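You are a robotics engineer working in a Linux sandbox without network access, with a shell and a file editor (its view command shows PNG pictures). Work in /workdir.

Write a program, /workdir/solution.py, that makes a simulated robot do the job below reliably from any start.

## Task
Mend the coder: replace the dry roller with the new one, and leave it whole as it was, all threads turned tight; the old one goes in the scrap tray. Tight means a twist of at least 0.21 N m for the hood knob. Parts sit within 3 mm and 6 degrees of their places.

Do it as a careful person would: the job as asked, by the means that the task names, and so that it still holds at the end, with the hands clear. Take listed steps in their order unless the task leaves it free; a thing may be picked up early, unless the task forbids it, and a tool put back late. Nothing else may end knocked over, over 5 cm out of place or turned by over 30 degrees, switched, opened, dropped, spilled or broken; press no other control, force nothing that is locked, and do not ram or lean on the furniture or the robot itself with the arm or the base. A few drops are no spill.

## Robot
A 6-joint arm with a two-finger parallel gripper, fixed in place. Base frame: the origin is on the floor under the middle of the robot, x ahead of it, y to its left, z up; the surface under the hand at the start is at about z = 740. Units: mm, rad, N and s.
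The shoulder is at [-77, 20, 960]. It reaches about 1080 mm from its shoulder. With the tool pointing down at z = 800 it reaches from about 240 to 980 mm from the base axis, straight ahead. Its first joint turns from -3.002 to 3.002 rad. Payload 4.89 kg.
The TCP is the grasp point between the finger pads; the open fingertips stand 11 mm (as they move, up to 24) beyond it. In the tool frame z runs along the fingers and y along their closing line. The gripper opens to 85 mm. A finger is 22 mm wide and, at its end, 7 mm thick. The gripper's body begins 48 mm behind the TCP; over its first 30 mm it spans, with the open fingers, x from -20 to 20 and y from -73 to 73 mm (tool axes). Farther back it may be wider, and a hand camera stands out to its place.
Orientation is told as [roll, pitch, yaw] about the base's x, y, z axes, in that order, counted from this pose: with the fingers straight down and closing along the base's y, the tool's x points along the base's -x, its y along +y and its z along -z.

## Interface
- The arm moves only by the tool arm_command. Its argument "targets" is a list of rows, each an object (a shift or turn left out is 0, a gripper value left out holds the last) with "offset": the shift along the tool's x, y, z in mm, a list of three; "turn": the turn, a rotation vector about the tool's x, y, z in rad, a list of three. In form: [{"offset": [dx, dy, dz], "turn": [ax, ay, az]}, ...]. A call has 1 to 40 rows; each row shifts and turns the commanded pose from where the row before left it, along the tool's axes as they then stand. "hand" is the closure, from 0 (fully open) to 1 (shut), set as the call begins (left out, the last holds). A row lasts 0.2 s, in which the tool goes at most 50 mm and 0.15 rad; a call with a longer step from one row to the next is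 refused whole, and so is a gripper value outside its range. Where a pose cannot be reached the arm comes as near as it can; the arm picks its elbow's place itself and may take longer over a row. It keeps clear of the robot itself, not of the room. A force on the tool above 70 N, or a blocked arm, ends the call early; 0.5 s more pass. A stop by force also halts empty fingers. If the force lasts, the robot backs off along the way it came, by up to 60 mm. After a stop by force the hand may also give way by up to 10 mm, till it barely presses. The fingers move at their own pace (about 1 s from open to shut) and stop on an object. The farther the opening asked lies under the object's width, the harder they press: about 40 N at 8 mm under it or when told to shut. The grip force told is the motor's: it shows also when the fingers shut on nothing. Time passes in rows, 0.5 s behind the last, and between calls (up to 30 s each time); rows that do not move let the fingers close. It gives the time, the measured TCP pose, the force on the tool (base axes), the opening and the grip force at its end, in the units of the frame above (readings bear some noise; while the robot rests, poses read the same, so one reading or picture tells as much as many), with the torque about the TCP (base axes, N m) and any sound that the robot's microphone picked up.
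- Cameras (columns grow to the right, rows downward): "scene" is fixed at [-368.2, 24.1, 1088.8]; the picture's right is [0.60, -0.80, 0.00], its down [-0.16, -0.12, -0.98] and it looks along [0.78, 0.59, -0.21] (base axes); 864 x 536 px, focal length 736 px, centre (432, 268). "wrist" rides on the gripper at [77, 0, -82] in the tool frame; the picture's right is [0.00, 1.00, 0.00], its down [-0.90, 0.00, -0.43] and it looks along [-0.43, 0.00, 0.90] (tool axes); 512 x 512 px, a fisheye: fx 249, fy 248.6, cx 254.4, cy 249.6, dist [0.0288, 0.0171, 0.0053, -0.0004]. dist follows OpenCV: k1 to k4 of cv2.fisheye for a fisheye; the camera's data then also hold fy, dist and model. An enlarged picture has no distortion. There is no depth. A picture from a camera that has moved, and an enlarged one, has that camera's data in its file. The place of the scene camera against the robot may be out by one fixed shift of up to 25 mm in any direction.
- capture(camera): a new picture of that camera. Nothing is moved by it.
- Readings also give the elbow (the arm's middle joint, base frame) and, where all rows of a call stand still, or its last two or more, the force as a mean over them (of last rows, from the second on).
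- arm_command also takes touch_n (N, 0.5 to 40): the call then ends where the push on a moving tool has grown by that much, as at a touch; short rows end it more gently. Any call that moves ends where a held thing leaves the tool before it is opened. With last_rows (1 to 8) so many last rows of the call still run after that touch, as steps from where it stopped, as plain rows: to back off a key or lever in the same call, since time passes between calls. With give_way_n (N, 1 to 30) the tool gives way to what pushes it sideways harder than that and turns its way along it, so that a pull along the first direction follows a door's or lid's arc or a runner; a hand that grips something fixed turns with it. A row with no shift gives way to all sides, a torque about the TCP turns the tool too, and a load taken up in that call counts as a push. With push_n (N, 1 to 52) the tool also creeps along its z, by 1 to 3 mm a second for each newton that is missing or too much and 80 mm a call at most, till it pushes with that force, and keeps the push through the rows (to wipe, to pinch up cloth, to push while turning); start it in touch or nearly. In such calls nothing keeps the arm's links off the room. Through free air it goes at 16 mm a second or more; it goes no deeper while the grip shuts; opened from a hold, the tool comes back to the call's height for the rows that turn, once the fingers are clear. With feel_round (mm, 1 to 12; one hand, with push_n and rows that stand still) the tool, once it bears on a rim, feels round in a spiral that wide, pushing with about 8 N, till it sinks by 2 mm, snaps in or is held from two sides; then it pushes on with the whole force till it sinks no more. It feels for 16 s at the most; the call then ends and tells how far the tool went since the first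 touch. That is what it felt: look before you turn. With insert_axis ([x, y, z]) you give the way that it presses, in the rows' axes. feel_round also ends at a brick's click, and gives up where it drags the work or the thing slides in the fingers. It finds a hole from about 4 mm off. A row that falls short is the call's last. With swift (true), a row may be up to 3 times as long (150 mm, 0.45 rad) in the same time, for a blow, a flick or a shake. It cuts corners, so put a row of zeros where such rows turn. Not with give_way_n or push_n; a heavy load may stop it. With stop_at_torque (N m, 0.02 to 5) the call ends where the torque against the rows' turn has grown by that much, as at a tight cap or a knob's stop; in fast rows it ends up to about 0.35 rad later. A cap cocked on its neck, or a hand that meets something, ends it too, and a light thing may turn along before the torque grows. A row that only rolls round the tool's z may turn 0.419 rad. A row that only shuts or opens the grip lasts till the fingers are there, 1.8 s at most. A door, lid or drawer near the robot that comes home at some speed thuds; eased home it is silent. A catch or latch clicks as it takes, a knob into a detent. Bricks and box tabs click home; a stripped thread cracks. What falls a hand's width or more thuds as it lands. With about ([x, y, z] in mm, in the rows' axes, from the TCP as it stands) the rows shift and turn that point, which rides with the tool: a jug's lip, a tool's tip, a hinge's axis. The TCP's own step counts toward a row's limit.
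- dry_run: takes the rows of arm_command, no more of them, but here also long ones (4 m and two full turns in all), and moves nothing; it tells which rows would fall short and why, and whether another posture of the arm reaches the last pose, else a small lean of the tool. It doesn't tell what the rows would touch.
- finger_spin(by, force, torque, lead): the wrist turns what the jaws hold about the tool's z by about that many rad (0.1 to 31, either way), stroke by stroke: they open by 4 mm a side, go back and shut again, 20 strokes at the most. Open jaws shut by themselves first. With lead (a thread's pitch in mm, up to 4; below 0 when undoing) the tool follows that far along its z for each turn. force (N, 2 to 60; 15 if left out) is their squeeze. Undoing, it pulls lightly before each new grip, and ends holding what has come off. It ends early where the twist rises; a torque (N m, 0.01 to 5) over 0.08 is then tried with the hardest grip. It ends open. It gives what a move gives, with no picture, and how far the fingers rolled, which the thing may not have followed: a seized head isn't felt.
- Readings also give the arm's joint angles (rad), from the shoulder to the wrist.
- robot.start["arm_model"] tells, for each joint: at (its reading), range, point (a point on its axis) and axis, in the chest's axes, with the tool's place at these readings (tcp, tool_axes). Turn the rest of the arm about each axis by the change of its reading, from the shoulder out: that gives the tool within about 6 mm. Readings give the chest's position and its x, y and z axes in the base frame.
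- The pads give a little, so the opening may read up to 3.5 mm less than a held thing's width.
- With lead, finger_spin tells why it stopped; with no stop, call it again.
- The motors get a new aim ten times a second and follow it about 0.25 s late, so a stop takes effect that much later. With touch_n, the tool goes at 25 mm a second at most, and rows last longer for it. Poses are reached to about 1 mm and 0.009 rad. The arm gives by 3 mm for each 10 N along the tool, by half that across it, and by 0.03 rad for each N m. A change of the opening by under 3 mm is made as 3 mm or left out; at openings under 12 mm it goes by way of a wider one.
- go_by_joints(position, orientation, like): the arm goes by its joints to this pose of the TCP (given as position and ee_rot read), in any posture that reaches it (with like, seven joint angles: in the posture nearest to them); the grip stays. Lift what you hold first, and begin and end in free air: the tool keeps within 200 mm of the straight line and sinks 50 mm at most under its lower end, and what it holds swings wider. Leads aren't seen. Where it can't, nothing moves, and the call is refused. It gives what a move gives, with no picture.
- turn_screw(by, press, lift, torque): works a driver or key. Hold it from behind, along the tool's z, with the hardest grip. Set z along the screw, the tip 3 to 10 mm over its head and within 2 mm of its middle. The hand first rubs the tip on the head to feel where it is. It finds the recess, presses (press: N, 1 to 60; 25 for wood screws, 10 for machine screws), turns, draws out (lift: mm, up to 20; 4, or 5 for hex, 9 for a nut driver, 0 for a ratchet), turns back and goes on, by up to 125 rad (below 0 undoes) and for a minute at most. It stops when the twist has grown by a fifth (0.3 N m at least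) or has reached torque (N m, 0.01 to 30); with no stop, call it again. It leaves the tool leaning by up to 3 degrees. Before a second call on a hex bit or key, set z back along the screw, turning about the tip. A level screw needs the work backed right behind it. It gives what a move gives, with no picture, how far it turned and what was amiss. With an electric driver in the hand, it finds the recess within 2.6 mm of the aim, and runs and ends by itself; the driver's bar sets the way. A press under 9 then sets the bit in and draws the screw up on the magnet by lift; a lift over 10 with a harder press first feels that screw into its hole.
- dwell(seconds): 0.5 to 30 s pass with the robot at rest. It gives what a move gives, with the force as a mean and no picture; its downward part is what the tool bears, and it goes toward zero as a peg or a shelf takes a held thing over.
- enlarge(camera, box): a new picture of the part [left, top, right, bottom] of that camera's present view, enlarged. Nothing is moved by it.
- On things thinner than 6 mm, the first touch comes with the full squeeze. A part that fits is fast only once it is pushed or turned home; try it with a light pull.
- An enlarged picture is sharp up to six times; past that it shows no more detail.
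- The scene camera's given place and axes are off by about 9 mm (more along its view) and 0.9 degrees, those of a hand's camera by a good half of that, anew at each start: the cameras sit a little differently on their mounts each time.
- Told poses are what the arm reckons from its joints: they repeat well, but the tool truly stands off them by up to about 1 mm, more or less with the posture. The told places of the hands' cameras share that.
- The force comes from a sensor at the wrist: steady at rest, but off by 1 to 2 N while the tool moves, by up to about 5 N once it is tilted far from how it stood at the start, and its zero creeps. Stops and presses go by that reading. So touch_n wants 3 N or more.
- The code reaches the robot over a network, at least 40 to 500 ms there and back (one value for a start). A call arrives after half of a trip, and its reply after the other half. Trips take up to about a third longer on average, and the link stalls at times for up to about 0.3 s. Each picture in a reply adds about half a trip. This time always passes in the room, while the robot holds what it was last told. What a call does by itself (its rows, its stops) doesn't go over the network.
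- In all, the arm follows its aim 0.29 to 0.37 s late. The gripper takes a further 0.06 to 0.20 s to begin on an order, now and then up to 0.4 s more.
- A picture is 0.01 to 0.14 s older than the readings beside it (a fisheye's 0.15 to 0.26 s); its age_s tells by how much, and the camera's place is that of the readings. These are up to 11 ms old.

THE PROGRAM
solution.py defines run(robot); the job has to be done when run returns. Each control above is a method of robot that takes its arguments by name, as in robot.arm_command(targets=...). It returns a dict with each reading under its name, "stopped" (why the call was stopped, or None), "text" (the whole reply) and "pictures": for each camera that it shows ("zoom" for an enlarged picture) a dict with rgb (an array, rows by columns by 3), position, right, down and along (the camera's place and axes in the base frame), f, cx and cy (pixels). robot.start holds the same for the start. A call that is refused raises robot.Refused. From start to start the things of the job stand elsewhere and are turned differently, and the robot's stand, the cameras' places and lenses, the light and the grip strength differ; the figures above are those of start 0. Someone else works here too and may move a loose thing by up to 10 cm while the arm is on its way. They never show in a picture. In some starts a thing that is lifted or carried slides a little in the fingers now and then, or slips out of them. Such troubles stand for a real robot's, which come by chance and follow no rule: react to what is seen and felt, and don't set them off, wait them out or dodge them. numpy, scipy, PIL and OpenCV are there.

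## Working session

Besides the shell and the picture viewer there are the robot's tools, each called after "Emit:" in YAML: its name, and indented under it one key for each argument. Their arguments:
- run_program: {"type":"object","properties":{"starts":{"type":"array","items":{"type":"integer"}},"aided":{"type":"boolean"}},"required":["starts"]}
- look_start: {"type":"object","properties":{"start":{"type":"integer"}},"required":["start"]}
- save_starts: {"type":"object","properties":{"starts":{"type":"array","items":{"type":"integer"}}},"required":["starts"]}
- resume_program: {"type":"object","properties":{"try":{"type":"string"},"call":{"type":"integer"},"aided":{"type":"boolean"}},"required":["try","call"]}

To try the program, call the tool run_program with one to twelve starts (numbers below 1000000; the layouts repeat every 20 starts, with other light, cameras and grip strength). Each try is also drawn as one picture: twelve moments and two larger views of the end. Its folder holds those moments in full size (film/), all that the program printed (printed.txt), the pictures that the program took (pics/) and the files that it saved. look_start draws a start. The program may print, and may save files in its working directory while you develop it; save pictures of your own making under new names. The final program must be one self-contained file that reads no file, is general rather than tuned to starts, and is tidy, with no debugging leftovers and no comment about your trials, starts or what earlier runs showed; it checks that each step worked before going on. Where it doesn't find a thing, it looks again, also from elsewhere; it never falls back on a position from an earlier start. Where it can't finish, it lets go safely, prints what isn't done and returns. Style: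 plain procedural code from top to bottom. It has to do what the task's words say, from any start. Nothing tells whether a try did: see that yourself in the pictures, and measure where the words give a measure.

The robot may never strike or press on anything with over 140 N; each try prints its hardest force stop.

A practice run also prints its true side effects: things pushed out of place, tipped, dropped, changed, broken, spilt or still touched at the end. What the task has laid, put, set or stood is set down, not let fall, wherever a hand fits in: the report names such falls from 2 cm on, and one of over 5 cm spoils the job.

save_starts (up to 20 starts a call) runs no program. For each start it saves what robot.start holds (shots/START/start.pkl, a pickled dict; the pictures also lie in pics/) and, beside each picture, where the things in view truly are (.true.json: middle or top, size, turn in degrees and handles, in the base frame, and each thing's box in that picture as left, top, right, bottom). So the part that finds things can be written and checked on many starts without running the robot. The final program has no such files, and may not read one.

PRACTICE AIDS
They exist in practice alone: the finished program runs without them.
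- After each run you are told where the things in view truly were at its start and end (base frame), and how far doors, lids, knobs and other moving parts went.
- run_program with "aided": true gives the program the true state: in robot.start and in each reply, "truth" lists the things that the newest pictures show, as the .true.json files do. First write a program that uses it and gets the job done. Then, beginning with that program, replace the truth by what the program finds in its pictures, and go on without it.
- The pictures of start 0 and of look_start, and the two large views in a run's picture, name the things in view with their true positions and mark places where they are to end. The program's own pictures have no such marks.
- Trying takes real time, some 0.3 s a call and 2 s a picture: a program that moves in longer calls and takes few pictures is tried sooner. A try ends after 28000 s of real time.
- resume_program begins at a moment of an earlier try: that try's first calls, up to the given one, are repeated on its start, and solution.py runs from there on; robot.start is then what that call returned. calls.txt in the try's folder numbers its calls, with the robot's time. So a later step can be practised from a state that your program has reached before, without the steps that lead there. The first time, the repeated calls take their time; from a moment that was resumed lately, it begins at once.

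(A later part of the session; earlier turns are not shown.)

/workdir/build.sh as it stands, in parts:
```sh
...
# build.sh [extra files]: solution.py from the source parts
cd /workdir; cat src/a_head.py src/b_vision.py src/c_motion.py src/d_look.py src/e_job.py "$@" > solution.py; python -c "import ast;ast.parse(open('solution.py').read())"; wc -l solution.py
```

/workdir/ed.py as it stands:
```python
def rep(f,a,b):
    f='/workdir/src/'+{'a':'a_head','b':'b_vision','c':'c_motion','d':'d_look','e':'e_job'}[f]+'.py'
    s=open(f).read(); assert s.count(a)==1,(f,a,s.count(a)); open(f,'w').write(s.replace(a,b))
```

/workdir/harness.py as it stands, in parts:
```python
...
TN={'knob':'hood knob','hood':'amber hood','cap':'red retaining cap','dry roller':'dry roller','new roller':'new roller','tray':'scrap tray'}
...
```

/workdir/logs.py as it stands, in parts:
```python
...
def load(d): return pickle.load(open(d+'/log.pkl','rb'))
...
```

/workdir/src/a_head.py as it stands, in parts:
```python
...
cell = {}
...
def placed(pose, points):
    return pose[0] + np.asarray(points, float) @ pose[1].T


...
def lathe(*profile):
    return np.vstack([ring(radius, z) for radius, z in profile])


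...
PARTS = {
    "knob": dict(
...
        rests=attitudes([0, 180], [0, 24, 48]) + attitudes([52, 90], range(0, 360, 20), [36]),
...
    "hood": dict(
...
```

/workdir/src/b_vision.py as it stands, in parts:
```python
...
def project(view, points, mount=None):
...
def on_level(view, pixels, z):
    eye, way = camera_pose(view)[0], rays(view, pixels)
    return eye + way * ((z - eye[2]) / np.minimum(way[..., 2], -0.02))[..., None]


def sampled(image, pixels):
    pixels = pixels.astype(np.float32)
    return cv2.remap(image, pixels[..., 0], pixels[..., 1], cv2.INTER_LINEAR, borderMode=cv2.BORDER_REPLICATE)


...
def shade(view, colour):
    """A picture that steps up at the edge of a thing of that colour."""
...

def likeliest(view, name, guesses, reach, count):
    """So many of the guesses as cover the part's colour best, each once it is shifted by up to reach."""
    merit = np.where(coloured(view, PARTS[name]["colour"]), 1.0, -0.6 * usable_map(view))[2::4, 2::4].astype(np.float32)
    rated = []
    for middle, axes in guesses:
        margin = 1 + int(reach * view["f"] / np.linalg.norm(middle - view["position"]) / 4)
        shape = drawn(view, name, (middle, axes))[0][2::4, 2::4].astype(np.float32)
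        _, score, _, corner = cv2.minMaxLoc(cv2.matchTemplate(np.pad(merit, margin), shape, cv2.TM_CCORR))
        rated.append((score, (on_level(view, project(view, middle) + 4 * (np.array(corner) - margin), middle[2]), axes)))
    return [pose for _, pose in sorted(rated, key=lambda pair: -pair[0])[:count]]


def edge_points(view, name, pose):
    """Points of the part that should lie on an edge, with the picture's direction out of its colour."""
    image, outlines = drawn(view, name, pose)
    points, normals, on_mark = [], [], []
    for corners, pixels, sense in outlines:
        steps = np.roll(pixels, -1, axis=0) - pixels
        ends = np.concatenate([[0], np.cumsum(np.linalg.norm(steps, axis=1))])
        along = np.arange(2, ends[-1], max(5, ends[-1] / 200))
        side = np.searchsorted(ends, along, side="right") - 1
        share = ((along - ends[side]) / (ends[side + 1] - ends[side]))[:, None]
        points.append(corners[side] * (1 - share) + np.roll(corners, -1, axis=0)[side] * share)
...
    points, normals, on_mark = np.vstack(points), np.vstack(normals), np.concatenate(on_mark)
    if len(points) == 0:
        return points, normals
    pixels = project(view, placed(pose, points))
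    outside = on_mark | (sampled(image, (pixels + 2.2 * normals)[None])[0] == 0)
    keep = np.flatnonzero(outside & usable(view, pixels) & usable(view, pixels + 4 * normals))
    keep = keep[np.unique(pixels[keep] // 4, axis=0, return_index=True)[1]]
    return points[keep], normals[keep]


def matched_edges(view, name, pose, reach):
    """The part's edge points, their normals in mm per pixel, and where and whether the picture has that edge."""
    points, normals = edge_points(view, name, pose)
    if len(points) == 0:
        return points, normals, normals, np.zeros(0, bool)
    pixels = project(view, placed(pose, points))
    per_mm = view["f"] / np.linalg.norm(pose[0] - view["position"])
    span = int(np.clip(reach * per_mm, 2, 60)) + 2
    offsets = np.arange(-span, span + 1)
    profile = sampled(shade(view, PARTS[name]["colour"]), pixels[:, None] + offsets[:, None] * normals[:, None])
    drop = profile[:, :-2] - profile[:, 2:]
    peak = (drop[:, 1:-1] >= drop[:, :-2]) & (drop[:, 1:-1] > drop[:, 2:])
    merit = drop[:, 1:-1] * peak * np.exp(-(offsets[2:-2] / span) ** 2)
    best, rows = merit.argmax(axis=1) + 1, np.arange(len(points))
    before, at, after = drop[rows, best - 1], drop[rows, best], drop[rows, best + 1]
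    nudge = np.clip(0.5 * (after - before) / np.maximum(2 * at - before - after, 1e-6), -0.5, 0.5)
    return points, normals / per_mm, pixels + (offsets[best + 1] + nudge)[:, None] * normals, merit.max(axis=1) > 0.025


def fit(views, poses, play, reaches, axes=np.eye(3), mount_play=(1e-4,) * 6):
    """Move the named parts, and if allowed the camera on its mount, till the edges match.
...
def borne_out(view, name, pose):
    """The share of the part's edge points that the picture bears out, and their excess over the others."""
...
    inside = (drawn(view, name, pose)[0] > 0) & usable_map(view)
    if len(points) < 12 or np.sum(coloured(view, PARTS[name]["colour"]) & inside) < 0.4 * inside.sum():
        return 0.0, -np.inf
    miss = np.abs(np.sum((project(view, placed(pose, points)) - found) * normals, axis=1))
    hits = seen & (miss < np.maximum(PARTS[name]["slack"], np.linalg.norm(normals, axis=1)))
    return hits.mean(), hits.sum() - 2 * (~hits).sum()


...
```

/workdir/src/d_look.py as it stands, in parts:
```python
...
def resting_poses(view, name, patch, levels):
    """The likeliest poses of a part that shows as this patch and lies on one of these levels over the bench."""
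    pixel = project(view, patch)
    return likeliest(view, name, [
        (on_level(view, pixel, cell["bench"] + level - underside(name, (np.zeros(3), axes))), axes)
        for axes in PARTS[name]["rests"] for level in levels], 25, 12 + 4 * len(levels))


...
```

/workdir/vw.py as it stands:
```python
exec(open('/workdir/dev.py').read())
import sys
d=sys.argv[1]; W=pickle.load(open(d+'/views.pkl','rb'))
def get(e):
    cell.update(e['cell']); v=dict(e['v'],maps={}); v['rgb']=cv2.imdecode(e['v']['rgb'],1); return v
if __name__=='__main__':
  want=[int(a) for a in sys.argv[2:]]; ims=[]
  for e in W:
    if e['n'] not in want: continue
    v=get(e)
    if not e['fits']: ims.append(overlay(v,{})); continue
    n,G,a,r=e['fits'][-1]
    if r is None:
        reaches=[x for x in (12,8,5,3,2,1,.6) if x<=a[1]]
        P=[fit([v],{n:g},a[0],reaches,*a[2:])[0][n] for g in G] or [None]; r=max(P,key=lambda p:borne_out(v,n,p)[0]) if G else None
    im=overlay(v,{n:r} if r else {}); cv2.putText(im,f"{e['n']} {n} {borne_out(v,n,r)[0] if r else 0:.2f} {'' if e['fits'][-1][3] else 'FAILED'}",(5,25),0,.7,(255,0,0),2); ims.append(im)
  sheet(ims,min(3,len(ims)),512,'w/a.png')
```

View /workdir/w/a.png

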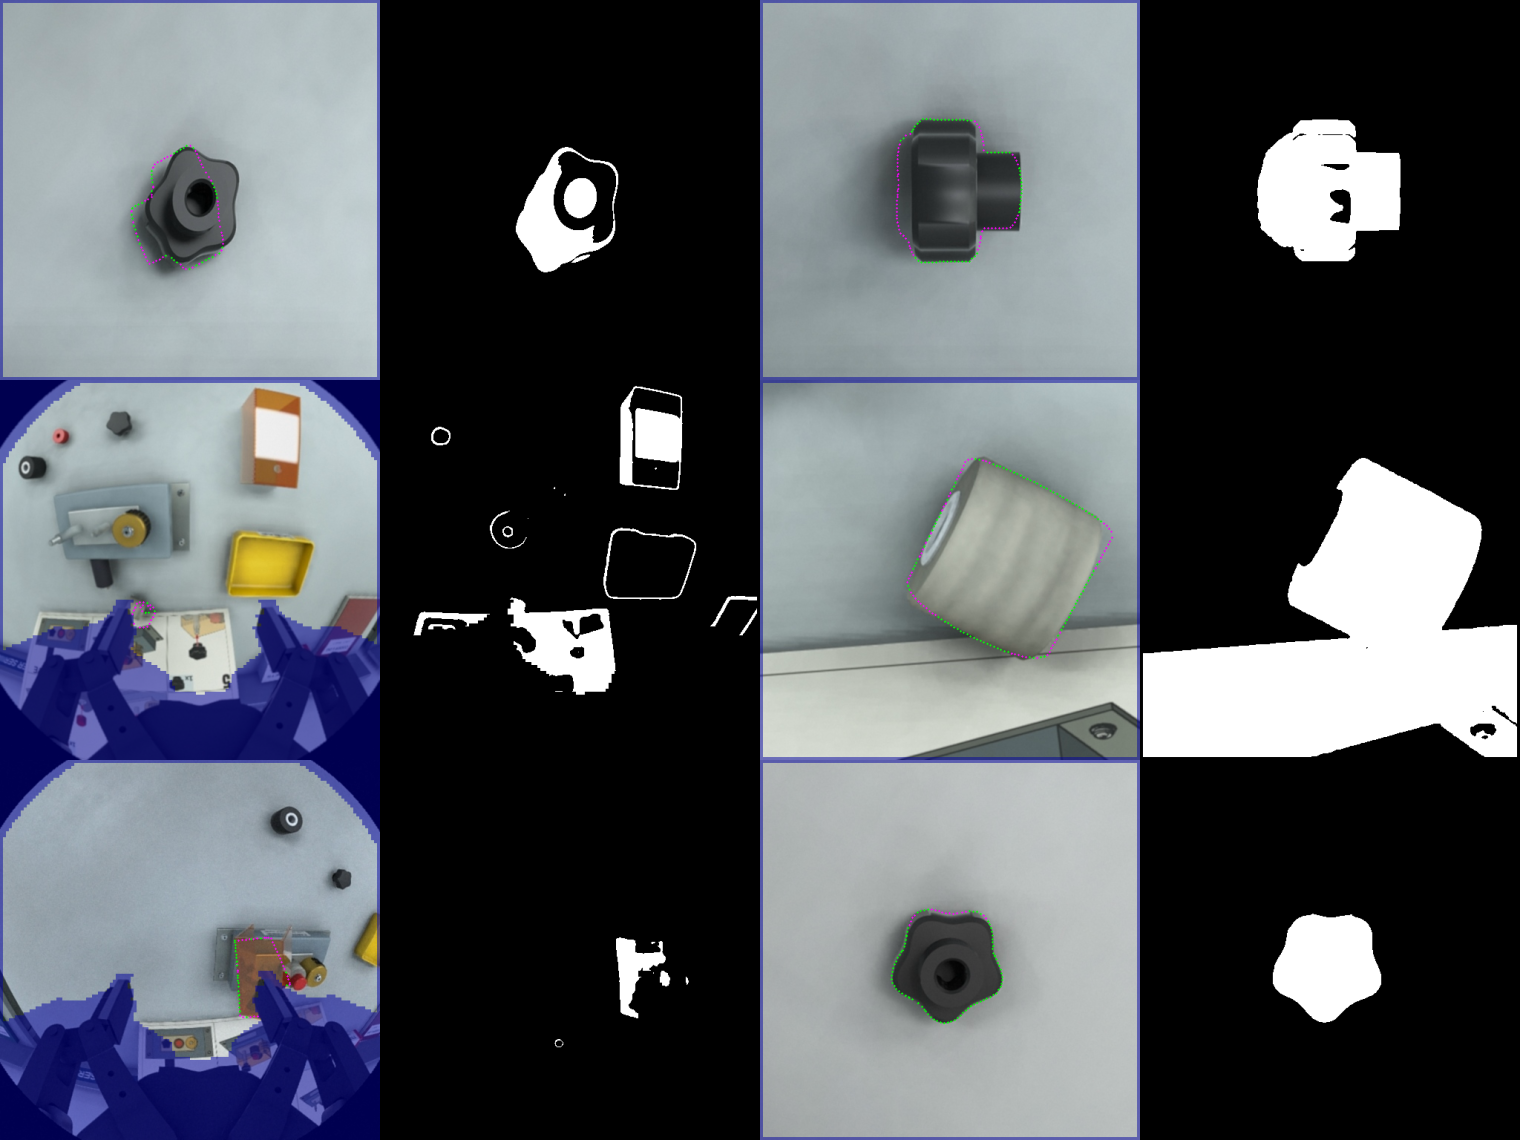

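```bash
cd /workdir && python - <<'EOF'
from ed import rep
s=open('src/b_vision.py').read()
a=s.index('def likeliest('); b=s.index('def edge_points(')
s=s[:a]+s[b:]
a=s.index('def matched_edges(')
s=s[:a]+'''def likeliest(view, name, guesses, reach, count):
    """So many of the guesses as lie best on the picture's edges, each once it is shifted by up to reach."""
    coarse = 0.5 + PARTS[name]["radius"] / 18
    step = max(1, coarse * view["f"] / np.linalg.norm(guesses[0][0] - view["position"]))
    slope = np.dstack(np.gradient(cv2.GaussianBlur(shade(view, PARTS[name]["colour"]), (0, 0), 0.7 * step))[::-1]) * step
    slope = (slope / np.maximum(np.linalg.norm(slope, axis=-1, keepdims=True), 0.08)).astype(np.float32)
    offsets = step * np.arange(-int(reach / coarse), int(reach / coarse) + 1)
    shifts, rated = np.array(list(itertools.product(offsets, offsets))), []
    for pose in guesses:
        points, normals = edge_points(view, name, pose)
        if len(points) >= 12:
            pixels = project(view, placed(pose, points))
            scores = -np.einsum("spk,pk->s", sampled(slope, pixels + shifts[:, None]), normals) / (len(points) + 15)
            middle = on_level(view, project(view, pose[0]) + shifts[scores.argmax()], pose[0][2])
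            rated.append((scores.max(), (middle, pose[1])))
    return [pose for _, pose in sorted(rated, key=lambda pair: -pair[0])[:count]]


'''+s[a:]
open('src/b_vision.py','w').write(s)
rep('b','< 0.4 * inside.sum():','< 0.3 * inside.sum():')
EOF
cat > t19.py <<'EOF'
import sys,glob; sys.argv=['','runs/020_start13']
exec(open('vw.py').read().split("if __name__")[0]); exec(open('src/c_motion.py').read()); exec(open('src/d_look.py').read())
C=[]
for d,lo,hi,n in (('020_start1',165,185,'dry roller'),('020_start6',426,427,'dry roller'),('020_start14',193,230,'new roller')):
    for e in pickle.load(open('runs/'+d+'/views.pkl','rb')):
        if lo<=e['n']<=hi and e['fits'] and e['fits'][0][0]==n:
            v=get(e); t=[t for t in e['truth'] if t['name']==TN[n] and 'centre' in t][0]
            f=[f[3] for f in e['fits'] if f[3]]; g=f[-1] if f else resting_poses(v,n,np.array(t['centre']),[0])[0]
            C.append((e,v,n,g))
for prof in ([(17.2,15.5),(18,14.7)],[(16.5,15),(18,13.5)],[(16,15),(17.4,14.4),(18,13)],[(17,15),(18,14)],[(16,15.5),(17.4,14.9),(18,13.5)],[(15.5,15),(17.3,14.3),(18,12.5)]):
    out=[];ims=[]
    for e,v,n,g in C:
        cell.update(e['cell']); PARTS[n]['pieces']=[lathe(*prof,*[(r,-z) for r,z in prof]),lathe((9,-16),(9,16))][:1]
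        p=fit([v],{n:g},(3,3,1,.05,.05,.1),(3,2,1,.6,.6))[0][n]; out.append(round(float(borne_out(v,n,p)[0]),2))
    print(prof,out,np.mean(out).round(3))
EOF
python t19.py; python t17.py 'runs/020_*'; python t12.py | cut -c1-150
```

```text
ok  start1 165 dry roller 262 true tilt 90 level 90 [0.5 0.2 0.9] 0.76 0.3s
ok  start11 65 knob 324 true tilt 90 level 90 [ 4.7  0.5 -0.9] 0.86 0.8s
BAD start13 250 knob 261 true tilt 180 loose 8 [ -2.1   0.4 -10.4] 0.9 3.1s
ok  start13 284 knob 263 true tilt 90 level 90 [-0.2 -0.1 -1.7] 0.82 0.6s
ok  start14 131 dry roller 263 true tilt 180 level 0 [ 0.9  0.9 -0.9] 1.0 0.2s
BAD start14 162 dry roller 257 true tilt 180 level 0 [ 2.6  0.8 -4.9] 0.78 0.2s
ok  start14 193 new roller 295 true tilt 90 level 90 [ 2.3  2.  -0.4] 0.79 0.2s
BAD start2 49 knob 262 true tilt 180 loose 9 [ 0.7 -0.1 -9. ] 0.9 1.2s
ok  start2 261 hood 260 true tilt 90 level 90 [ 0.4 -0.6 -0. ] 1.0 0.9s
ok  start2 291 hood 251 true tilt 90 level 90 [ 0.1 -0.8  0.1] 0.99 0.9s
ok  start2 304 hood 242 true tilt 90 level 90 [ 0.4 -1.3  0. ] 0.98 0.8s
BAD start3 135 dry roller 258 true tilt 0 level 0 [ 2.9  0.4 -4.3] 0.79 0.2s
ok  start3 216 cap 277 true tilt 180 level 180 [2.1 0.4 0.2] 0.97 0.3s
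ok  start3 247 cap 267 true tilt 90 level 90 [ 1.3 -0.7  0.2] 1.0 0.3s
ok  start4 99 cap 280 true tilt 180 level 180 [1.8 0.8 0.3] 0.99 0.2s
ok  start4 229 cap 267 true tilt 90 level 90 [0.8 0.9 0.3] 1.0 0.2s
ok  start4 346 cap 271 true tilt 180 level 180 [0.8 0.5 0.3] 0.94 0.2s
BAD start5 72 hood 243 true tilt 38 loose -1   2.4s
BAD start5 78 hood 335 true tilt 38 loose 76 [-3.7 -3.  13.6] 0.68 3.9s
ok  start6 99 cap 280 true tilt 180 level 180 [0.8 1.2 0.1] 0.99 0.3s
BAD start6 136 dry roller 329 true tilt 90 loose -1   0.5s
BAD start6 169 dry roller 628 true tilt 90 loose -1   0.6s
BAD start6 260 dry roller 508 true tilt 90 loose 91 [ 5.6  0.5 -1.2] 0.69 0.6s
ok  start6 426 dry roller 257 true tilt 90 level 90 [0.7 0.5 0.1] 0.88 0.2s
ok  start8 240 cap 261 true tilt 180 level 180 [1.3 1.  0.6] 1.0 0.2s
ok  start8 343 cap 270 true tilt 180 level 180 [1.3 1.2 0.6] 0.96 0.3s
ok  start8 445 cap 272 true tilt 180 level 180 [1.4 1.9 0.6] 0.98 0.3s
ok  start9 167 new roller 333 true tilt 180 level 0 [ 3.  -1.9 -0.2] 0.96 0.2s
ok  start9 170 new roller 261 true tilt 180 level 0 [ 0.7 -0.6 -0.2] 1.0 0.2s
52
_start0 [-1.8  1.4  1.4] [-0.2 -0.8 -0.4] [(array([0.39, 0.28]), [0.9, 0.85, 0.61]), (array([ 0.62, -0.08]), [1.0, 0.76, 0.82])] -0.4 1.3
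_start1 [ 0.8 -2.8 -2.1] [-0.6 -0.5 -0.3] [(array([-0.41, -0.97]), [0.92, 0.85, 0.77]), (array([ 0.25, -0.73]), [1.0, 0.78, 0.87])] -0.1 1.0
start11 [ 2.3 -0.2 -6.1] [0.3 0.2 0.1] [(array([0.3 , 0.22]), [0.93, 0.88, 0.84]), (array([0.94, 0.36]), [1.0, 0.85, 0.82])] -0.1 0.9
start13 [2.  0.9 3.3] [0.  0.2 0. ] [(array([-1.12, -0.29]), [0.93, 0.86, 0.77]), (array([-0.56, -0.92]), [1.0, 0.74, 0.82])] -0.1 0.9
start14 [ 2.4  1.4 -3.4] [-0.8 -0.2 -0.1] [(array([-0.11,  0.51]), [0.92, 0.86, 0.75]), (array([-0.1 ,  0.16]), [1.0, 0.84, 0.87])] 0.0 0.9
_start2 [-4.2 -0.  -1. ] [-0.1 -0.1 -0.1] [(array([-0.24, -0.63]), [0.92, 0.85, 0.6]), (array([ 0.02, -1.07]), [1.0, 0.79, 0.82])] 0.4 1.2
_start3 [ 3.1 -2.2 -5.5] [-0.8 -0.5 -0.2] [(array([ 0.4 , -0.19]), [0.93, 0.88, 0.81]), (array([ 0.4 , -0.44]), [1.0, 0.81, 0.81])] 0.1 1.4
_start4 [ 1.  -2.3  2.7] [ 0.3 -0.1 -0.1] [(array([0.3 , 0.07]), [0.93, 0.86, 0.8]), (array([ 0.46, -0.15]), [1.0, 0.77, 0.75])] -0.3 1.3
_start5 [-4.2 -0.3 -4.4] [-0.   0.1  0.1] [(array([-0.14, -0.17]), [0.91, 0.86, 0.77]), (array([-0.04, -0.36]), [1.0, 0.82, 0.78])] -0.2 1.3
_start6 [-3.9 -3.5 -1.2] [ 0.9 -0.3 -0.2] [(array([0.35, 0.43]), [0.91, 0.85, 0.85]), (array([0.95, 0.01]), [1.0, 0.7, 0.79])] 0.4 1.4
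_start8 [-3.7  3.4  1.4] [-0.3 -0.1 -0.1] [(array([1.03, 0.58]), [0.92, 0.87, 0.6]), (array([1.26, 0.27]), [1.0, 0.77, 0.82])] -0.4 1.3
_start9 [ 3.  -4.2  8.8] [ 0.2 -0.1 -0.1] [(array([ 0.14, -0.79]), [0.93, 0.82, 0.6]), (array([ 0.42, -0.96]), [1.0, 0.84, 0.84])] 0.5 1.3Traceback (most recent call last):
  File "/workdir/t19.py", line 8, in <module>
    f=[f[3] for f in e['fits'] if f[3]]; g=f[-1] if f else resting_poses(v,n,np.array(t['centre']),[0])[0]
                                                           ~~~~~~~~~~~~~~~~~~~~~~~~~~~~~~~~~~~~~~~~~~~~^^^
IndexError: list index out of range
```

```bash
cd /workdir && ls && cat build.sh && cat src/a_head.py src/b_vision.py
```

```text
build.sh
dev.py
drop.py
drops.py
e1.py
e2.py
e3.py
e4.py
ed.py
exp.py
harness.py
lg.sh
lib0.py
logs.py
mont.py
old
pics
pk3.py
runs
shots
show.py
solution.py
src
start0
t1.py
t10.py
t11.py
t12.py
t13.py
t14.py
t15.py
t16.py
t17.py
t18.py
t19.py
t2.py
t3.py
t4.py
t5.py
t6.py
t7.py
t8.py
t9.py
vw.py
w
#!/bin/bash
# build.sh [extra files]: solution.py from the source parts
cd /workdir; cat src/a_head.py src/b_vision.py src/c_motion.py src/d_look.py src/e_job.py "$@" > solution.py; python -c "import ast;ast.parse(open('solution.py').read())"; wc -l solution.py
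"""Replace the dry ink roller of the carton coder.

Knob, hood and cap come off and wait on the bench, the dry roller goes into the
scrap tray, the new roller goes on, and the coder is closed and screwed tight.
Every part is found by fitting its shape to pictures of the wrist camera: before
it is gripped, while it is held and after it has been put in place. A step that
goes wrong raises RuntimeError and is begun again with a fresh look.

Units are mm, rad and N. A pose is a pair (middle, rotation matrix). The hand is
aimed by its yaw and by its lean about the fingers' closing line. The coder's
frame has its origin on the bench under the hood's middle, x toward the knob and
y toward the leaflet behind it.
"""
import itertools

import cv2
import numpy as np
from scipy.spatial.transform import Rotation

UP = np.array([0.0, 0.0, 1.0])
FINGERS_DOWN = np.diag([-1.0, 1.0, -1.0])
STILL = {"offset": [0, 0, 0]}

TRAVEL_HEIGHT = 185     # of the TCP over the bench: a held part clears the coder
SURVEY_HEIGHT = 310     # the fingers clear the leaflet
GOOD_FIT = 0.65         # share of a part's outline that a picture has to bear out
LEAN_RANGE = (-0.55, 1.0)
THREAD_PITCH = 1.25
THREAD_LENGTH = 7       # from where the knob rests on the stud to where it is tight
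TIGHT = 0.35            # N m at the wrist, well over the 0.21 asked for
ATTEMPTS = 10

cell = {}


# ---------------------------------------------------------------- geometry

def turned(vector):
    return Rotation.from_rotvec(vector).as_matrix()


def unit(vector):
    return vector / np.maximum(np.linalg.norm(vector, axis=-1, keepdims=True), 1e-9)


def wrapped(angle):
    return (angle + np.pi) % (2 * np.pi) - np.pi


def heading(vector):
    return np.arctan2(vector[1], vector[0])


def apart(a, b):
    """The distance between two points as seen from above."""
    return np.hypot(a[0] - b[0], a[1] - b[1])


def at_height(point, height):
    return np.array([point[0], point[1], cell["bench"] + height])


def placed(pose, points):
    return pose[0] + np.asarray(points, float) @ pose[1].T


def local(pose, points):
    return (np.asarray(points, float) - pose[0]) @ pose[1]


def swung(axes, way):
    """The axes turned the shortest way till their z runs along this line."""
    way = unit(way) * np.sign(way @ axes[:, 2])
    return turned(unit(np.cross(axes[:, 2], way)) * np.arccos(min(1, way @ axes[:, 2]))) @ axes


def tool_axes(roll, lean, yaw):
    return Rotation.from_euler("xyz", [roll, lean, yaw]).as_matrix() @ FINGERS_DOWN


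def finger_reach(opening):
    """How far the fingertips stand beyond the TCP."""
    return np.sqrt(57 ** 2 - (opening / 2 - 6) ** 2) - 33


# ---------------------------------------------------------------- the parts

def ring(radius, z, count=40):
    a = np.linspace(0, 2 * np.pi, count, endpoint=False)
    return np.column_stack([radius * np.cos(a), radius * np.sin(a), np.full(count, z)])


def lathe(*profile):
    return np.vstack([ring(radius, z) for radius, z in profile])


def block(xs, ys, zs):
    return np.array(list(itertools.product(xs, ys, zs)), float)


def knob_pieces():
    """The neck, and the five-lobed head as convex wedges."""
    edges = np.radians([-24, -16, -8, 0, 8, 16, 24, 32, 40, 48])
    pieces = [lathe((9, -12), (9, -2.3))]
    for lobe in np.arange(5) * 2 * np.pi / 5:
        for wedge in (edges[:7], edges[6:8], edges[7:9], edges[8:]):
            rim = [[(r - inset) * np.cos(a + lobe), (r - inset) * np.sin(a + lobe), z]
                   for a, r in zip(wedge, 15.5 + 1.6 * np.cos(5 * wedge))
                   for inset, z in ((1.2, -2.3), (0, -1.1), (0, 10.8), (1.2, 12))]
            pieces.append(np.array(rim + [[0, 0, -2.3], [0, 0, 12]]))
    return pieces


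def hood_pieces():
    """The top, the two sides and the one end wall."""
    xs, ys, zs = np.linspace(-56, 56, 9), np.linspace(-28, 28, 5), (-30, 0, 30)
    return [block(xs, ys, (30,)), block(xs, (-28, -25), zs), block(xs, (25, 28), zs), block((53, 56), ys, zs)]


def attitudes(tilts, headings, spins=(0,)):
    """Rotation matrices for all these angles, given in degrees."""
    return list(Rotation.from_euler("ZYZ", list(itertools.product(headings, tilts, spins)), degrees=True).as_matrix())


# pieces: convex solids about the part's middle. marks: flat spots of another shade, as
# (outline, the way it faces, 1 if it has more of the part's colour or -1 if less). rests: the ways it can lie. slack: how far an edge
# may lie off. grip: how far beyond the TCP its middle is held. seat: its middle's place in
# the coder's frame. entry: how far over the seat it is clear of spindle and stud.
ROLLER = dict(
    pieces=[lathe((17.2, -15.5), (18, -14.7), (18, 14.7), (17.2, 15.5))],
    marks=[(ring(9.1, 16), UP, -1), (ring(9.1, -16), -UP, -1)],
    rests=attitudes([0], [0]) + attitudes([90], range(0, 180, 20)),
    width=36, height=32, radius=18, slack=0.6, grip=17, seat=(-6, 0, 58), entry=49)
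PARTS = {
    "knob": dict(
        colour="black", pieces=knob_pieces(), marks=[(ring(4.2, -11.6), -UP, 1)],
        rests=attitudes([0, 180], [0, 24, 48]) + attitudes([52, 90], range(0, 360, 20), [36]),
        width=32, height=24, radius=17, slack=0.6, grip=18, seat=(36, 0, 108), entry=20),
    "hood": dict(
        colour="amber", pieces=hood_pieces(), marks=[(ring(4.2, 30) + [36, 0, 0], UP, -1)],
        rests=attitudes([0, 180], range(0, 360, 10)) + attitudes([90], range(0, 360, 10), [0, 90, 180, 270]),
        width=56, height=60, radius=63, slack=0.9, grip=24, seat=(0, 0, 66), entry=80),
    "cap": dict(
        colour="red", pieces=[lathe((10.6, -7), (11, -6.6), (11, 5.8), (9.9, 7))],
        marks=[(ring(3.1, -6.4), -UP, -1)],
        rests=attitudes([0, 180], [0]) + attitudes([90], range(0, 360, 20)),
        width=22, height=14, radius=11, slack=0.6, grip=19, seat=(-6, 0, 82), entry=16),
    "dry roller": dict(ROLLER, colour="grey"),
    "new roller": dict(ROLLER, colour="black"),
    "tray": dict(
        colour="yellow", marks=[], rests=attitudes([0], range(0, 180, 10)),
        pieces=[np.vstack([ring(radius, z, 16) + corner for radius, z in ((9.5, 15), (6, -12.5), (1, -15))
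                           for corner in block((-55.5, 55.5), (-40.5, 40.5), (0,))])],
        width=100, height=30, radius=80, slack=2.2),
}


# The coder's base, motor, print wheel with the spindle, and stud: (x range, y range, top).
CODER_BLOCKS = [((-88, 82), (-50, 50), 36), ((10, 42), (50, 105), 34), ((-72, 12), (-22, 22), 89), ((31, 41), (-5, 5), 108)]
HOOD_BLOCK = ((-56, 56), (-28, 28), 96)


def corners_of(name, pose):
    return placed(pose, np.vstack(PARTS[name]["pieces"]))


def underside(name, pose):
    return corners_of(name, pose)[:, 2].min()


def breadth(name, pose, way):
    return np.ptp(corners_of(name, pose) @ way)


def tilt(pose):
    return np.arccos(np.clip(pose[1][2, 2], -1, 1))


def seat_pose(name):
    return placed(cell["coder"], PARTS[name]["seat"]), cell["coder"][1]


def coder_gaps(points):
    """How far each point is from the coder, below zero where it lies inside."""
    x, y, z = local(cell["coder"], points).T
    hooded = "hood" in cell["seen"] and on_seat("hood", cell["seen"]["hood"])
    gaps = [np.max([left - x, x - right, front - y, y - back, z - top], axis=0)
            for (left, right), (front, back), top in CODER_BLOCKS + ([HOOD_BLOCK] if hooded else [])]
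    return np.min(gaps, axis=0)


def on_seat(name, pose):
    return apart(pose[0], seat_pose(name)[0]) < 4 and pose[0][2] < seat_pose(name)[0][2] + 12 and tilt(pose) < 0.2


# ---------------------------------------------------------------- pictures

def as_view(picture, reading=None):
    """A picture with its camera; a wrist picture also notes how the hand stood."""
    view = dict(picture, axes=np.column_stack([picture["right"], picture["down"], picture["along"]]), maps={})
    if reading is not None:
        view["tool"] = (np.array(reading["position"], float), tool_axes(*reading["ee_rot"]))
        view["opening"] = reading["gripper_width"]
    return view


def camera_pose(view, mount=None):
    if "tool" not in view:
        return view["position"], view["axes"]
    mount = cell["mount"] if mount is None else mount
    return view["position"] + view["axes"] @ mount[:3], view["axes"] @ turned(mount[3:])


def fisheye_radius(view, angle):
    return angle * np.polyval([*view["dist"][::-1], 1], angle ** 2)


def project(view, points, mount=None):
    q = local(camera_pose(view, mount), points)
    if view.get("model") == "fisheye":
        spread = np.maximum(np.hypot(q[..., 0], q[..., 1]), 1e-9)
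        scale = fisheye_radius(view, np.arctan2(spread, q[..., 2])) / spread
    else:
        scale = 1 / np.maximum(q[..., 2], 5)
    focal, centre = [view["f"], view.get("fy", view["f"])], [view["cx"] - 0.5, view["cy"] - 0.5]
    return q[..., :2] * scale[..., None] * focal + centre


def rays(view, pixels):
    q = (np.asarray(pixels, float) - [view["cx"] - 0.5, view["cy"] - 0.5]) / [view["f"], view.get("fy", view["f"])]
    depth = np.ones(q.shape[:-1])
    if view.get("model") == "fisheye":
        radius = np.maximum(np.linalg.norm(q, axis=-1), 1e-9)
        angles = np.linspace(0, 1.5, 300)
        depth = radius / np.tan(np.interp(radius, fisheye_radius(view, angles), angles))
    return unit(np.concatenate([q, depth[..., None]], axis=-1)) @ camera_pose(view)[1].T


def on_level(view, pixels, z):
    eye, way = camera_pose(view)[0], rays(view, pixels)
    return eye + way * ((z - eye[2]) / np.minimum(way[..., 2], -0.02))[..., None]


def sampled(image, pixels):
    pixels = pixels.astype(np.float32)
    return cv2.remap(image, pixels[..., 0], pixels[..., 1], cv2.INTER_LINEAR, borderMode=cv2.BORDER_REPLICATE)


def disc(radius):
    return cv2.getStructuringElement(cv2.MORPH_ELLIPSE, (2 * int(radius) + 1,) * 2)


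def usable(view, pixels):
    """Which pixels lie in the picture and show something other than the hand."""
    height, width = view["rgb"].shape[:2]
    good = (pixels > 3).all(axis=-1) & (pixels < [width - 4, height - 4]).all(axis=-1)
    if "tool" not in view:
        return good
    way = rays(view, pixels)
    if view.get("model") == "fisheye":
        good &= way @ view["axes"][:, 2] > 0.47
    eye, way = local(view["tool"], camera_pose(view)[0]), way @ view["tool"][1]
    half, tip = view["opening"] / 2, finger_reach(view["opening"])
    for x in (20, 12, 0, -12):
        hit = eye + way * ((x - eye[0]) / np.minimum(way[..., 0], -1e-3))[..., None]
        side, back = np.abs(hit[..., 1]), tip - hit[..., 2]
        inner = np.interp(back, [0, 36, tip + 44, tip + 51, tip + 52], [half - 1, half - 1, 12, 9, 0])
        outer = half + 10 + np.maximum(back - 15, 0)
        good &= ~((back > (36 if x == 20 else -2)) & (side >= inner) & (side < outer))
    return good


def usable_map(view):
    if "usable" not in view["maps"]:
        height, width = view["rgb"].shape[:2]
        coarse = usable(view, np.stack(np.meshgrid(np.arange(1.5, width, 4), np.arange(1.5, height, 4)), axis=-1))
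        view["maps"]["usable"] = np.kron(coarse, np.ones((4, 4), bool))[:height, :width]
    return view["maps"]["usable"]


def bench_colour(view):
    some = view["rgb"][::4, ::4][usable_map(view)[::4, ::4]].astype(np.float32)
    pale = some[some.min(axis=1) >= np.minimum(0.7 * some.max(axis=1), np.percentile(some.min(axis=1), 95))]
    return np.maximum(np.median(pale[pale[:, 1] >= 0.75 * np.percentile(pale[:, 1], 90)], axis=0), 1)


def balanced(view):
    """The red, green and blue of the picture, each scaled so that the bench is about 1."""
    if "balanced" not in view["maps"]:
        white = cell["white"] if "tool" in view else bench_colour(view)
        view["maps"]["balanced"] = np.moveaxis(cv2.GaussianBlur(view["rgb"] / white, (0, 0), 1.0), -1, 0)
    return view["maps"]["balanced"]


def shade(view, colour):
    """A picture that steps up at the edge of a thing of that colour."""
    if colour not in view["maps"]:
        red, green, blue = balanced(view)
        view["maps"][colour] = {
            "black": lambda: -np.max([red, green, blue], axis=0),
            "grey": lambda: -2.5 * np.minimum(np.abs((red - blue) / (red + 0.05) - 0.14), 0.2),
            "red": lambda: red - green,
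            "amber": lambda: 1.6 * red - 1.4 * green - 0.2 * blue,
            "yellow": lambda: (red + green) / 2 - blue}[colour]()
    return view["maps"][colour]


def coloured(view, colour):
    """The pixels that have that colour."""
    if ("is", colour) not in view["maps"]:
        red, green, blue = balanced(view)
        warm, yellow = (red - green) / (red + 0.05), (green - blue) / (red + 0.05)
        view["maps"]["is", colour] = usable_map(view) & {
            "black": (red < 0.45) & (np.abs(red - blue) < 0.12),
            "grey": (green > 0.3) & (warm + yellow > 0.06) & (warm + yellow < 0.3),
            "red": (warm > 0.4) & (yellow < 0.13),
            "amber": (warm > 0.27) & (yellow > 0.1),
            "yellow": (warm < 0.27) & (yellow > 0.4)}[colour]
    return view["maps"]["is", colour]


def bare_bench(view):
    """The pixels of the largest light patch that is crossed by no edge."""
    light = np.log([cv2.GaussianBlur(channel, (0, 0), 1.0) + 0.05 for channel in balanced(view)])
    slope = np.hypot(*np.gradient(light, axis=(1, 2))).max(axis=0)
    plain = (slope < 0.014) & usable_map(view) & (balanced(view).min(axis=0) > 0.45)
    plain = cv2.morphologyEx(plain.astype(np.uint8), cv2.MORPH_OPEN, disc(2))
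    _, labels, stats, _ = cv2.connectedComponentsWithStats(plain, connectivity=4)
    return labels == 1 + np.argmax(np.append(stats[1:, cv2.CC_STAT_AREA], 0))


def from_above(view, mask, z):
    """A grid of points 2 mm apart on that level, and the mask as it falls on them."""
    steps = np.arange(-500.0, 501, 2)
    x, y = np.meshgrid(view["position"][0] + steps, view["position"][1] + steps, indexing="ij")
    grid = np.stack([x, y, np.full_like(x, z)], axis=-1)
    return grid, sampled(mask.astype(np.uint8), project(view, grid))


def patches(view, name, z):
    """Points on that level where the picture has a patch of about the part's colour and size."""
    part = PARTS[name]
    grid, mask = from_above(view, coloured(view, part["colour"]), z)
    mask = cv2.morphologyEx(mask, cv2.MORPH_CLOSE, disc(part["width"] / 12))
    for outline in cv2.findContours(mask, cv2.RETR_LIST, cv2.CHAIN_APPROX_SIMPLE)[0]:
        if cv2.contourArea(outline) < part["radius"] ** 2 / 2:
            cv2.fillPoly(mask, [outline], 1)
    depth, found = 2 * cv2.distanceTransform(mask, cv2.DIST_L2, 5), []
    for least in np.array([0.25, 0.4]) * min(part["width"], part["height"] + 12):
        count, labels = cv2.connectedComponents((depth > least).astype(np.uint8))
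        for core in (grid[labels == label] for label in range(1, count)):
            middle = core.mean(axis=0)
            if np.ptp(core, axis=0).max() < 3.2 * part["radius"] and all(apart(middle, other) > 5 for other in found):
                found.append(middle)
    return found


# ---------------------------------------------------------------- fitting shapes to pictures

def drawn(view, name, pose):
    """The pixels that the part would colour, and the outlines of its pieces and marks."""
    part = PARTS[name]
    eye = local(pose, camera_pose(view)[0])
    shapes, senses = zip(*[(piece, 0) for piece in part["pieces"]],
                         *[(mark, sense) for mark, facing, sense in part["marks"] if unit(eye - mark.mean(axis=0)) @ facing > 0.25])
    pixels = np.clip(project(view, placed(pose, np.vstack(shapes))), -4000, 4000)
    image, outlines = np.zeros(view["rgb"].shape[:2], np.uint8), []
    for shape, sense, corners in zip(shapes, senses, np.split(pixels, np.cumsum([len(shape) for shape in shapes]))):
        order = cv2.convexHull(corners.astype(np.float32), returnPoints=False)[:, 0]
        outlines.append((shape[order], corners[order], sense))
        cv2.fillConvexPoly(image, np.round(corners[order] * 8).astype(np.int32), 0 if sense < 0 else 255, shift=3)
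    return image, outlines


def edge_points(view, name, pose):
    """Points of the part that should lie on an edge, with the picture's direction out of its colour."""
    image, outlines = drawn(view, name, pose)
    points, normals, on_mark = [], [], []
    for corners, pixels, sense in outlines:
        steps = np.roll(pixels, -1, axis=0) - pixels
        ends = np.concatenate([[0], np.cumsum(np.linalg.norm(steps, axis=1))])
        along = np.arange(2, ends[-1], max(5, ends[-1] / 200))
        side = np.searchsorted(ends, along, side="right") - 1
        share = ((along - ends[side]) / (ends[side + 1] - ends[side]))[:, None]
        points.append(corners[side] * (1 - share) + np.roll(corners, -1, axis=0)[side] * share)
        normals.append(unit(steps[side]) @ [[0, -1], [1, 0]] * (sense or 1))
        on_mark.append(np.full(len(side), sense != 0))
    points, normals, on_mark = np.vstack(points), np.vstack(normals), np.concatenate(on_mark)
    if len(points) == 0:
        return points, normals
    pixels = project(view, placed(pose, points))
    outside = on_mark | (sampled(image, (pixels + 2.2 * normals)[None])[0] == 0)
    keep = np.flatnonzero(outside & usable(view, pixels) & usable(view, pixels + 4 * normals))
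    keep = keep[np.unique(pixels[keep] // 4, axis=0, return_index=True)[1]]
    return points[keep], normals[keep]


def likeliest(view, name, guesses, reach, count):
    """So many of the guesses as lie best on the picture's edges, each once it is shifted by up to reach."""
    coarse = 0.5 + PARTS[name]["radius"] / 18
    step = max(1, coarse * view["f"] / np.linalg.norm(guesses[0][0] - view["position"]))
    slope = np.dstack(np.gradient(cv2.GaussianBlur(shade(view, PARTS[name]["colour"]), (0, 0), 0.7 * step))[::-1]) * step
    slope = (slope / np.maximum(np.linalg.norm(slope, axis=-1, keepdims=True), 0.08)).astype(np.float32)
    offsets = step * np.arange(-int(reach / coarse), int(reach / coarse) + 1)
    shifts, rated = np.array(list(itertools.product(offsets, offsets))), []
    for pose in guesses:
        points, normals = edge_points(view, name, pose)
        if len(points) >= 12:
            pixels = project(view, placed(pose, points))
            scores = -np.einsum("spk,pk->s", sampled(slope, pixels + shifts[:, None]), normals) / (len(points) + 15)
            middle = on_level(view, project(view, pose[0]) + shifts[scores.argmax()], pose[0][2])
            rated.append((scores.max(), (middle, pose[1])))
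    return [pose for _, pose in sorted(rated, key=lambda pair: -pair[0])[:count]]


def matched_edges(view, name, pose, reach):
    """The part's edge points, their normals in mm per pixel, and where and whether the picture has that edge."""
    points, normals = edge_points(view, name, pose)
    if len(points) == 0:
        return points, normals, normals, np.zeros(0, bool)
    pixels = project(view, placed(pose, points))
    per_mm = view["f"] / np.linalg.norm(pose[0] - view["position"])
    span = int(np.clip(reach * per_mm, 2, 60)) + 2
    offsets = np.arange(-span, span + 1)
    profile = sampled(shade(view, PARTS[name]["colour"]), pixels[:, None] + offsets[:, None] * normals[:, None])
    drop = profile[:, :-2] - profile[:, 2:]
    peak = (drop[:, 1:-1] >= drop[:, :-2]) & (drop[:, 1:-1] > drop[:, 2:])
    merit = drop[:, 1:-1] * peak * np.exp(-(offsets[2:-2] / span) ** 2)
    best, rows = merit.argmax(axis=1) + 1, np.arange(len(points))
    before, at, after = drop[rows, best - 1], drop[rows, best], drop[rows, best + 1]
    nudge = np.clip(0.5 * (after - before) / np.maximum(2 * at - before - after, 1e-6), -0.5, 0.5)
    return points, normals / per_mm, pixels + (offsets[best + 1] + nudge)[:, None] * normals, merit.max(axis=1) > 0.025


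def fit(views, poses, play, reaches, axes=np.eye(3), mount_play=(1e-4,) * 6):
    """Move the named parts, and if allowed the camera on its mount, till the edges match.

    play is how far a part is expected to be off, along and about the given axes; reaches is
    how far edges are looked for, round by round. Gives the poses and the mount.
    """
    names = list(poses)
    spread = np.concatenate([play] * len(names) + [mount_play])
    x = np.zeros(len(spread))

    def pose_at(x, name):
        step = x[6 * names.index(name):][:6]
        return poses[name][0] + axes @ step[:3], turned(axes @ step[3:]) @ poses[name][1]

    def misses(x, edges):
        return np.concatenate([
            np.sum((project(view, placed(pose_at(x, name), points), cell["mount"] + x[-6:]) - found) * normals, axis=1)
            for view, name, (points, normals, found, _) in edges])

    for reach in reaches:
        edges = []
        for view, name in itertools.product(views, names):
            remounted = dict(view, position=view["position"] + view["axes"] @ x[-6:-3], axes=view["axes"] @ turned(x[-3:]))
            edges.append((view, name, matched_edges(remounted, name, pose_at(x, name), reach)))
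        trust = np.concatenate([seen * 40 / max(len(seen), 40) for _, _, (*_, seen) in edges])
        miss = misses(x, edges)
        slopes = np.column_stack([(misses(x + step, edges) - miss) * 1e3 if step.max() > 1e-6 else 0 * miss
                                  for step in np.diag(spread) * 1e-3])
        change = np.zeros(len(x))
        for scale in np.array([1, 0.6, 0.35, 0.25, 0.25]) * reach:
            weight = trust / (1 + ((miss + slopes @ change) / scale) ** 2) ** 2 / max(0.3, scale) ** 2
            change = -np.linalg.solve(slopes.T @ (slopes * weight[:, None]) + np.eye(len(x)),
                                      slopes.T @ (weight * miss) + x / spread)
        x = x + change * spread
    return {name: pose_at(x, name) for name in names}, cell["mount"] + x[-6:]


def borne_out(view, name, pose):
    """The share of the part's edge points that the picture bears out, and their excess over the others."""
    points, normals, found, seen = matched_edges(view, name, pose, PARTS[name]["slack"] + 0.9)
    inside = (drawn(view, name, pose)[0] > 0) & usable_map(view)
    if len(points) < 12 or np.sum(coloured(view, PARTS[name]["colour"]) & inside) < 0.3 * inside.sum():
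        return 0.0, -np.inf
    miss = np.abs(np.sum((project(view, placed(pose, points)) - found) * normals, axis=1))
    hits = seen & (miss < np.maximum(PARTS[name]["slack"], np.linalg.norm(normals, axis=1)))
    return hits.mean(), hits.sum() - 2 * (~hits).sum()


def best_fit(view, name, guesses, play, reach, axes=np.eye(3), least=GOOD_FIT):
    """The pose that fits the picture best, starting from each of the guesses, or None. A near tie goes to the first."""
    reaches = [r for r in (12, 8, 5, 3, 2, 1, 0.6) if r <= reach]
    poses = [fit([view], {name: guess}, play, reaches, axes)[0][name] for guess in guesses]
    rated = [(*borne_out(view, name, pose), pose) for pose in poses]
    good = [(excess + 8 * (pose is poses[0]), pose) for share, excess, pose in rated if share > least]
    return max(good, key=lambda pair: pair[0])[1] if good else None
```

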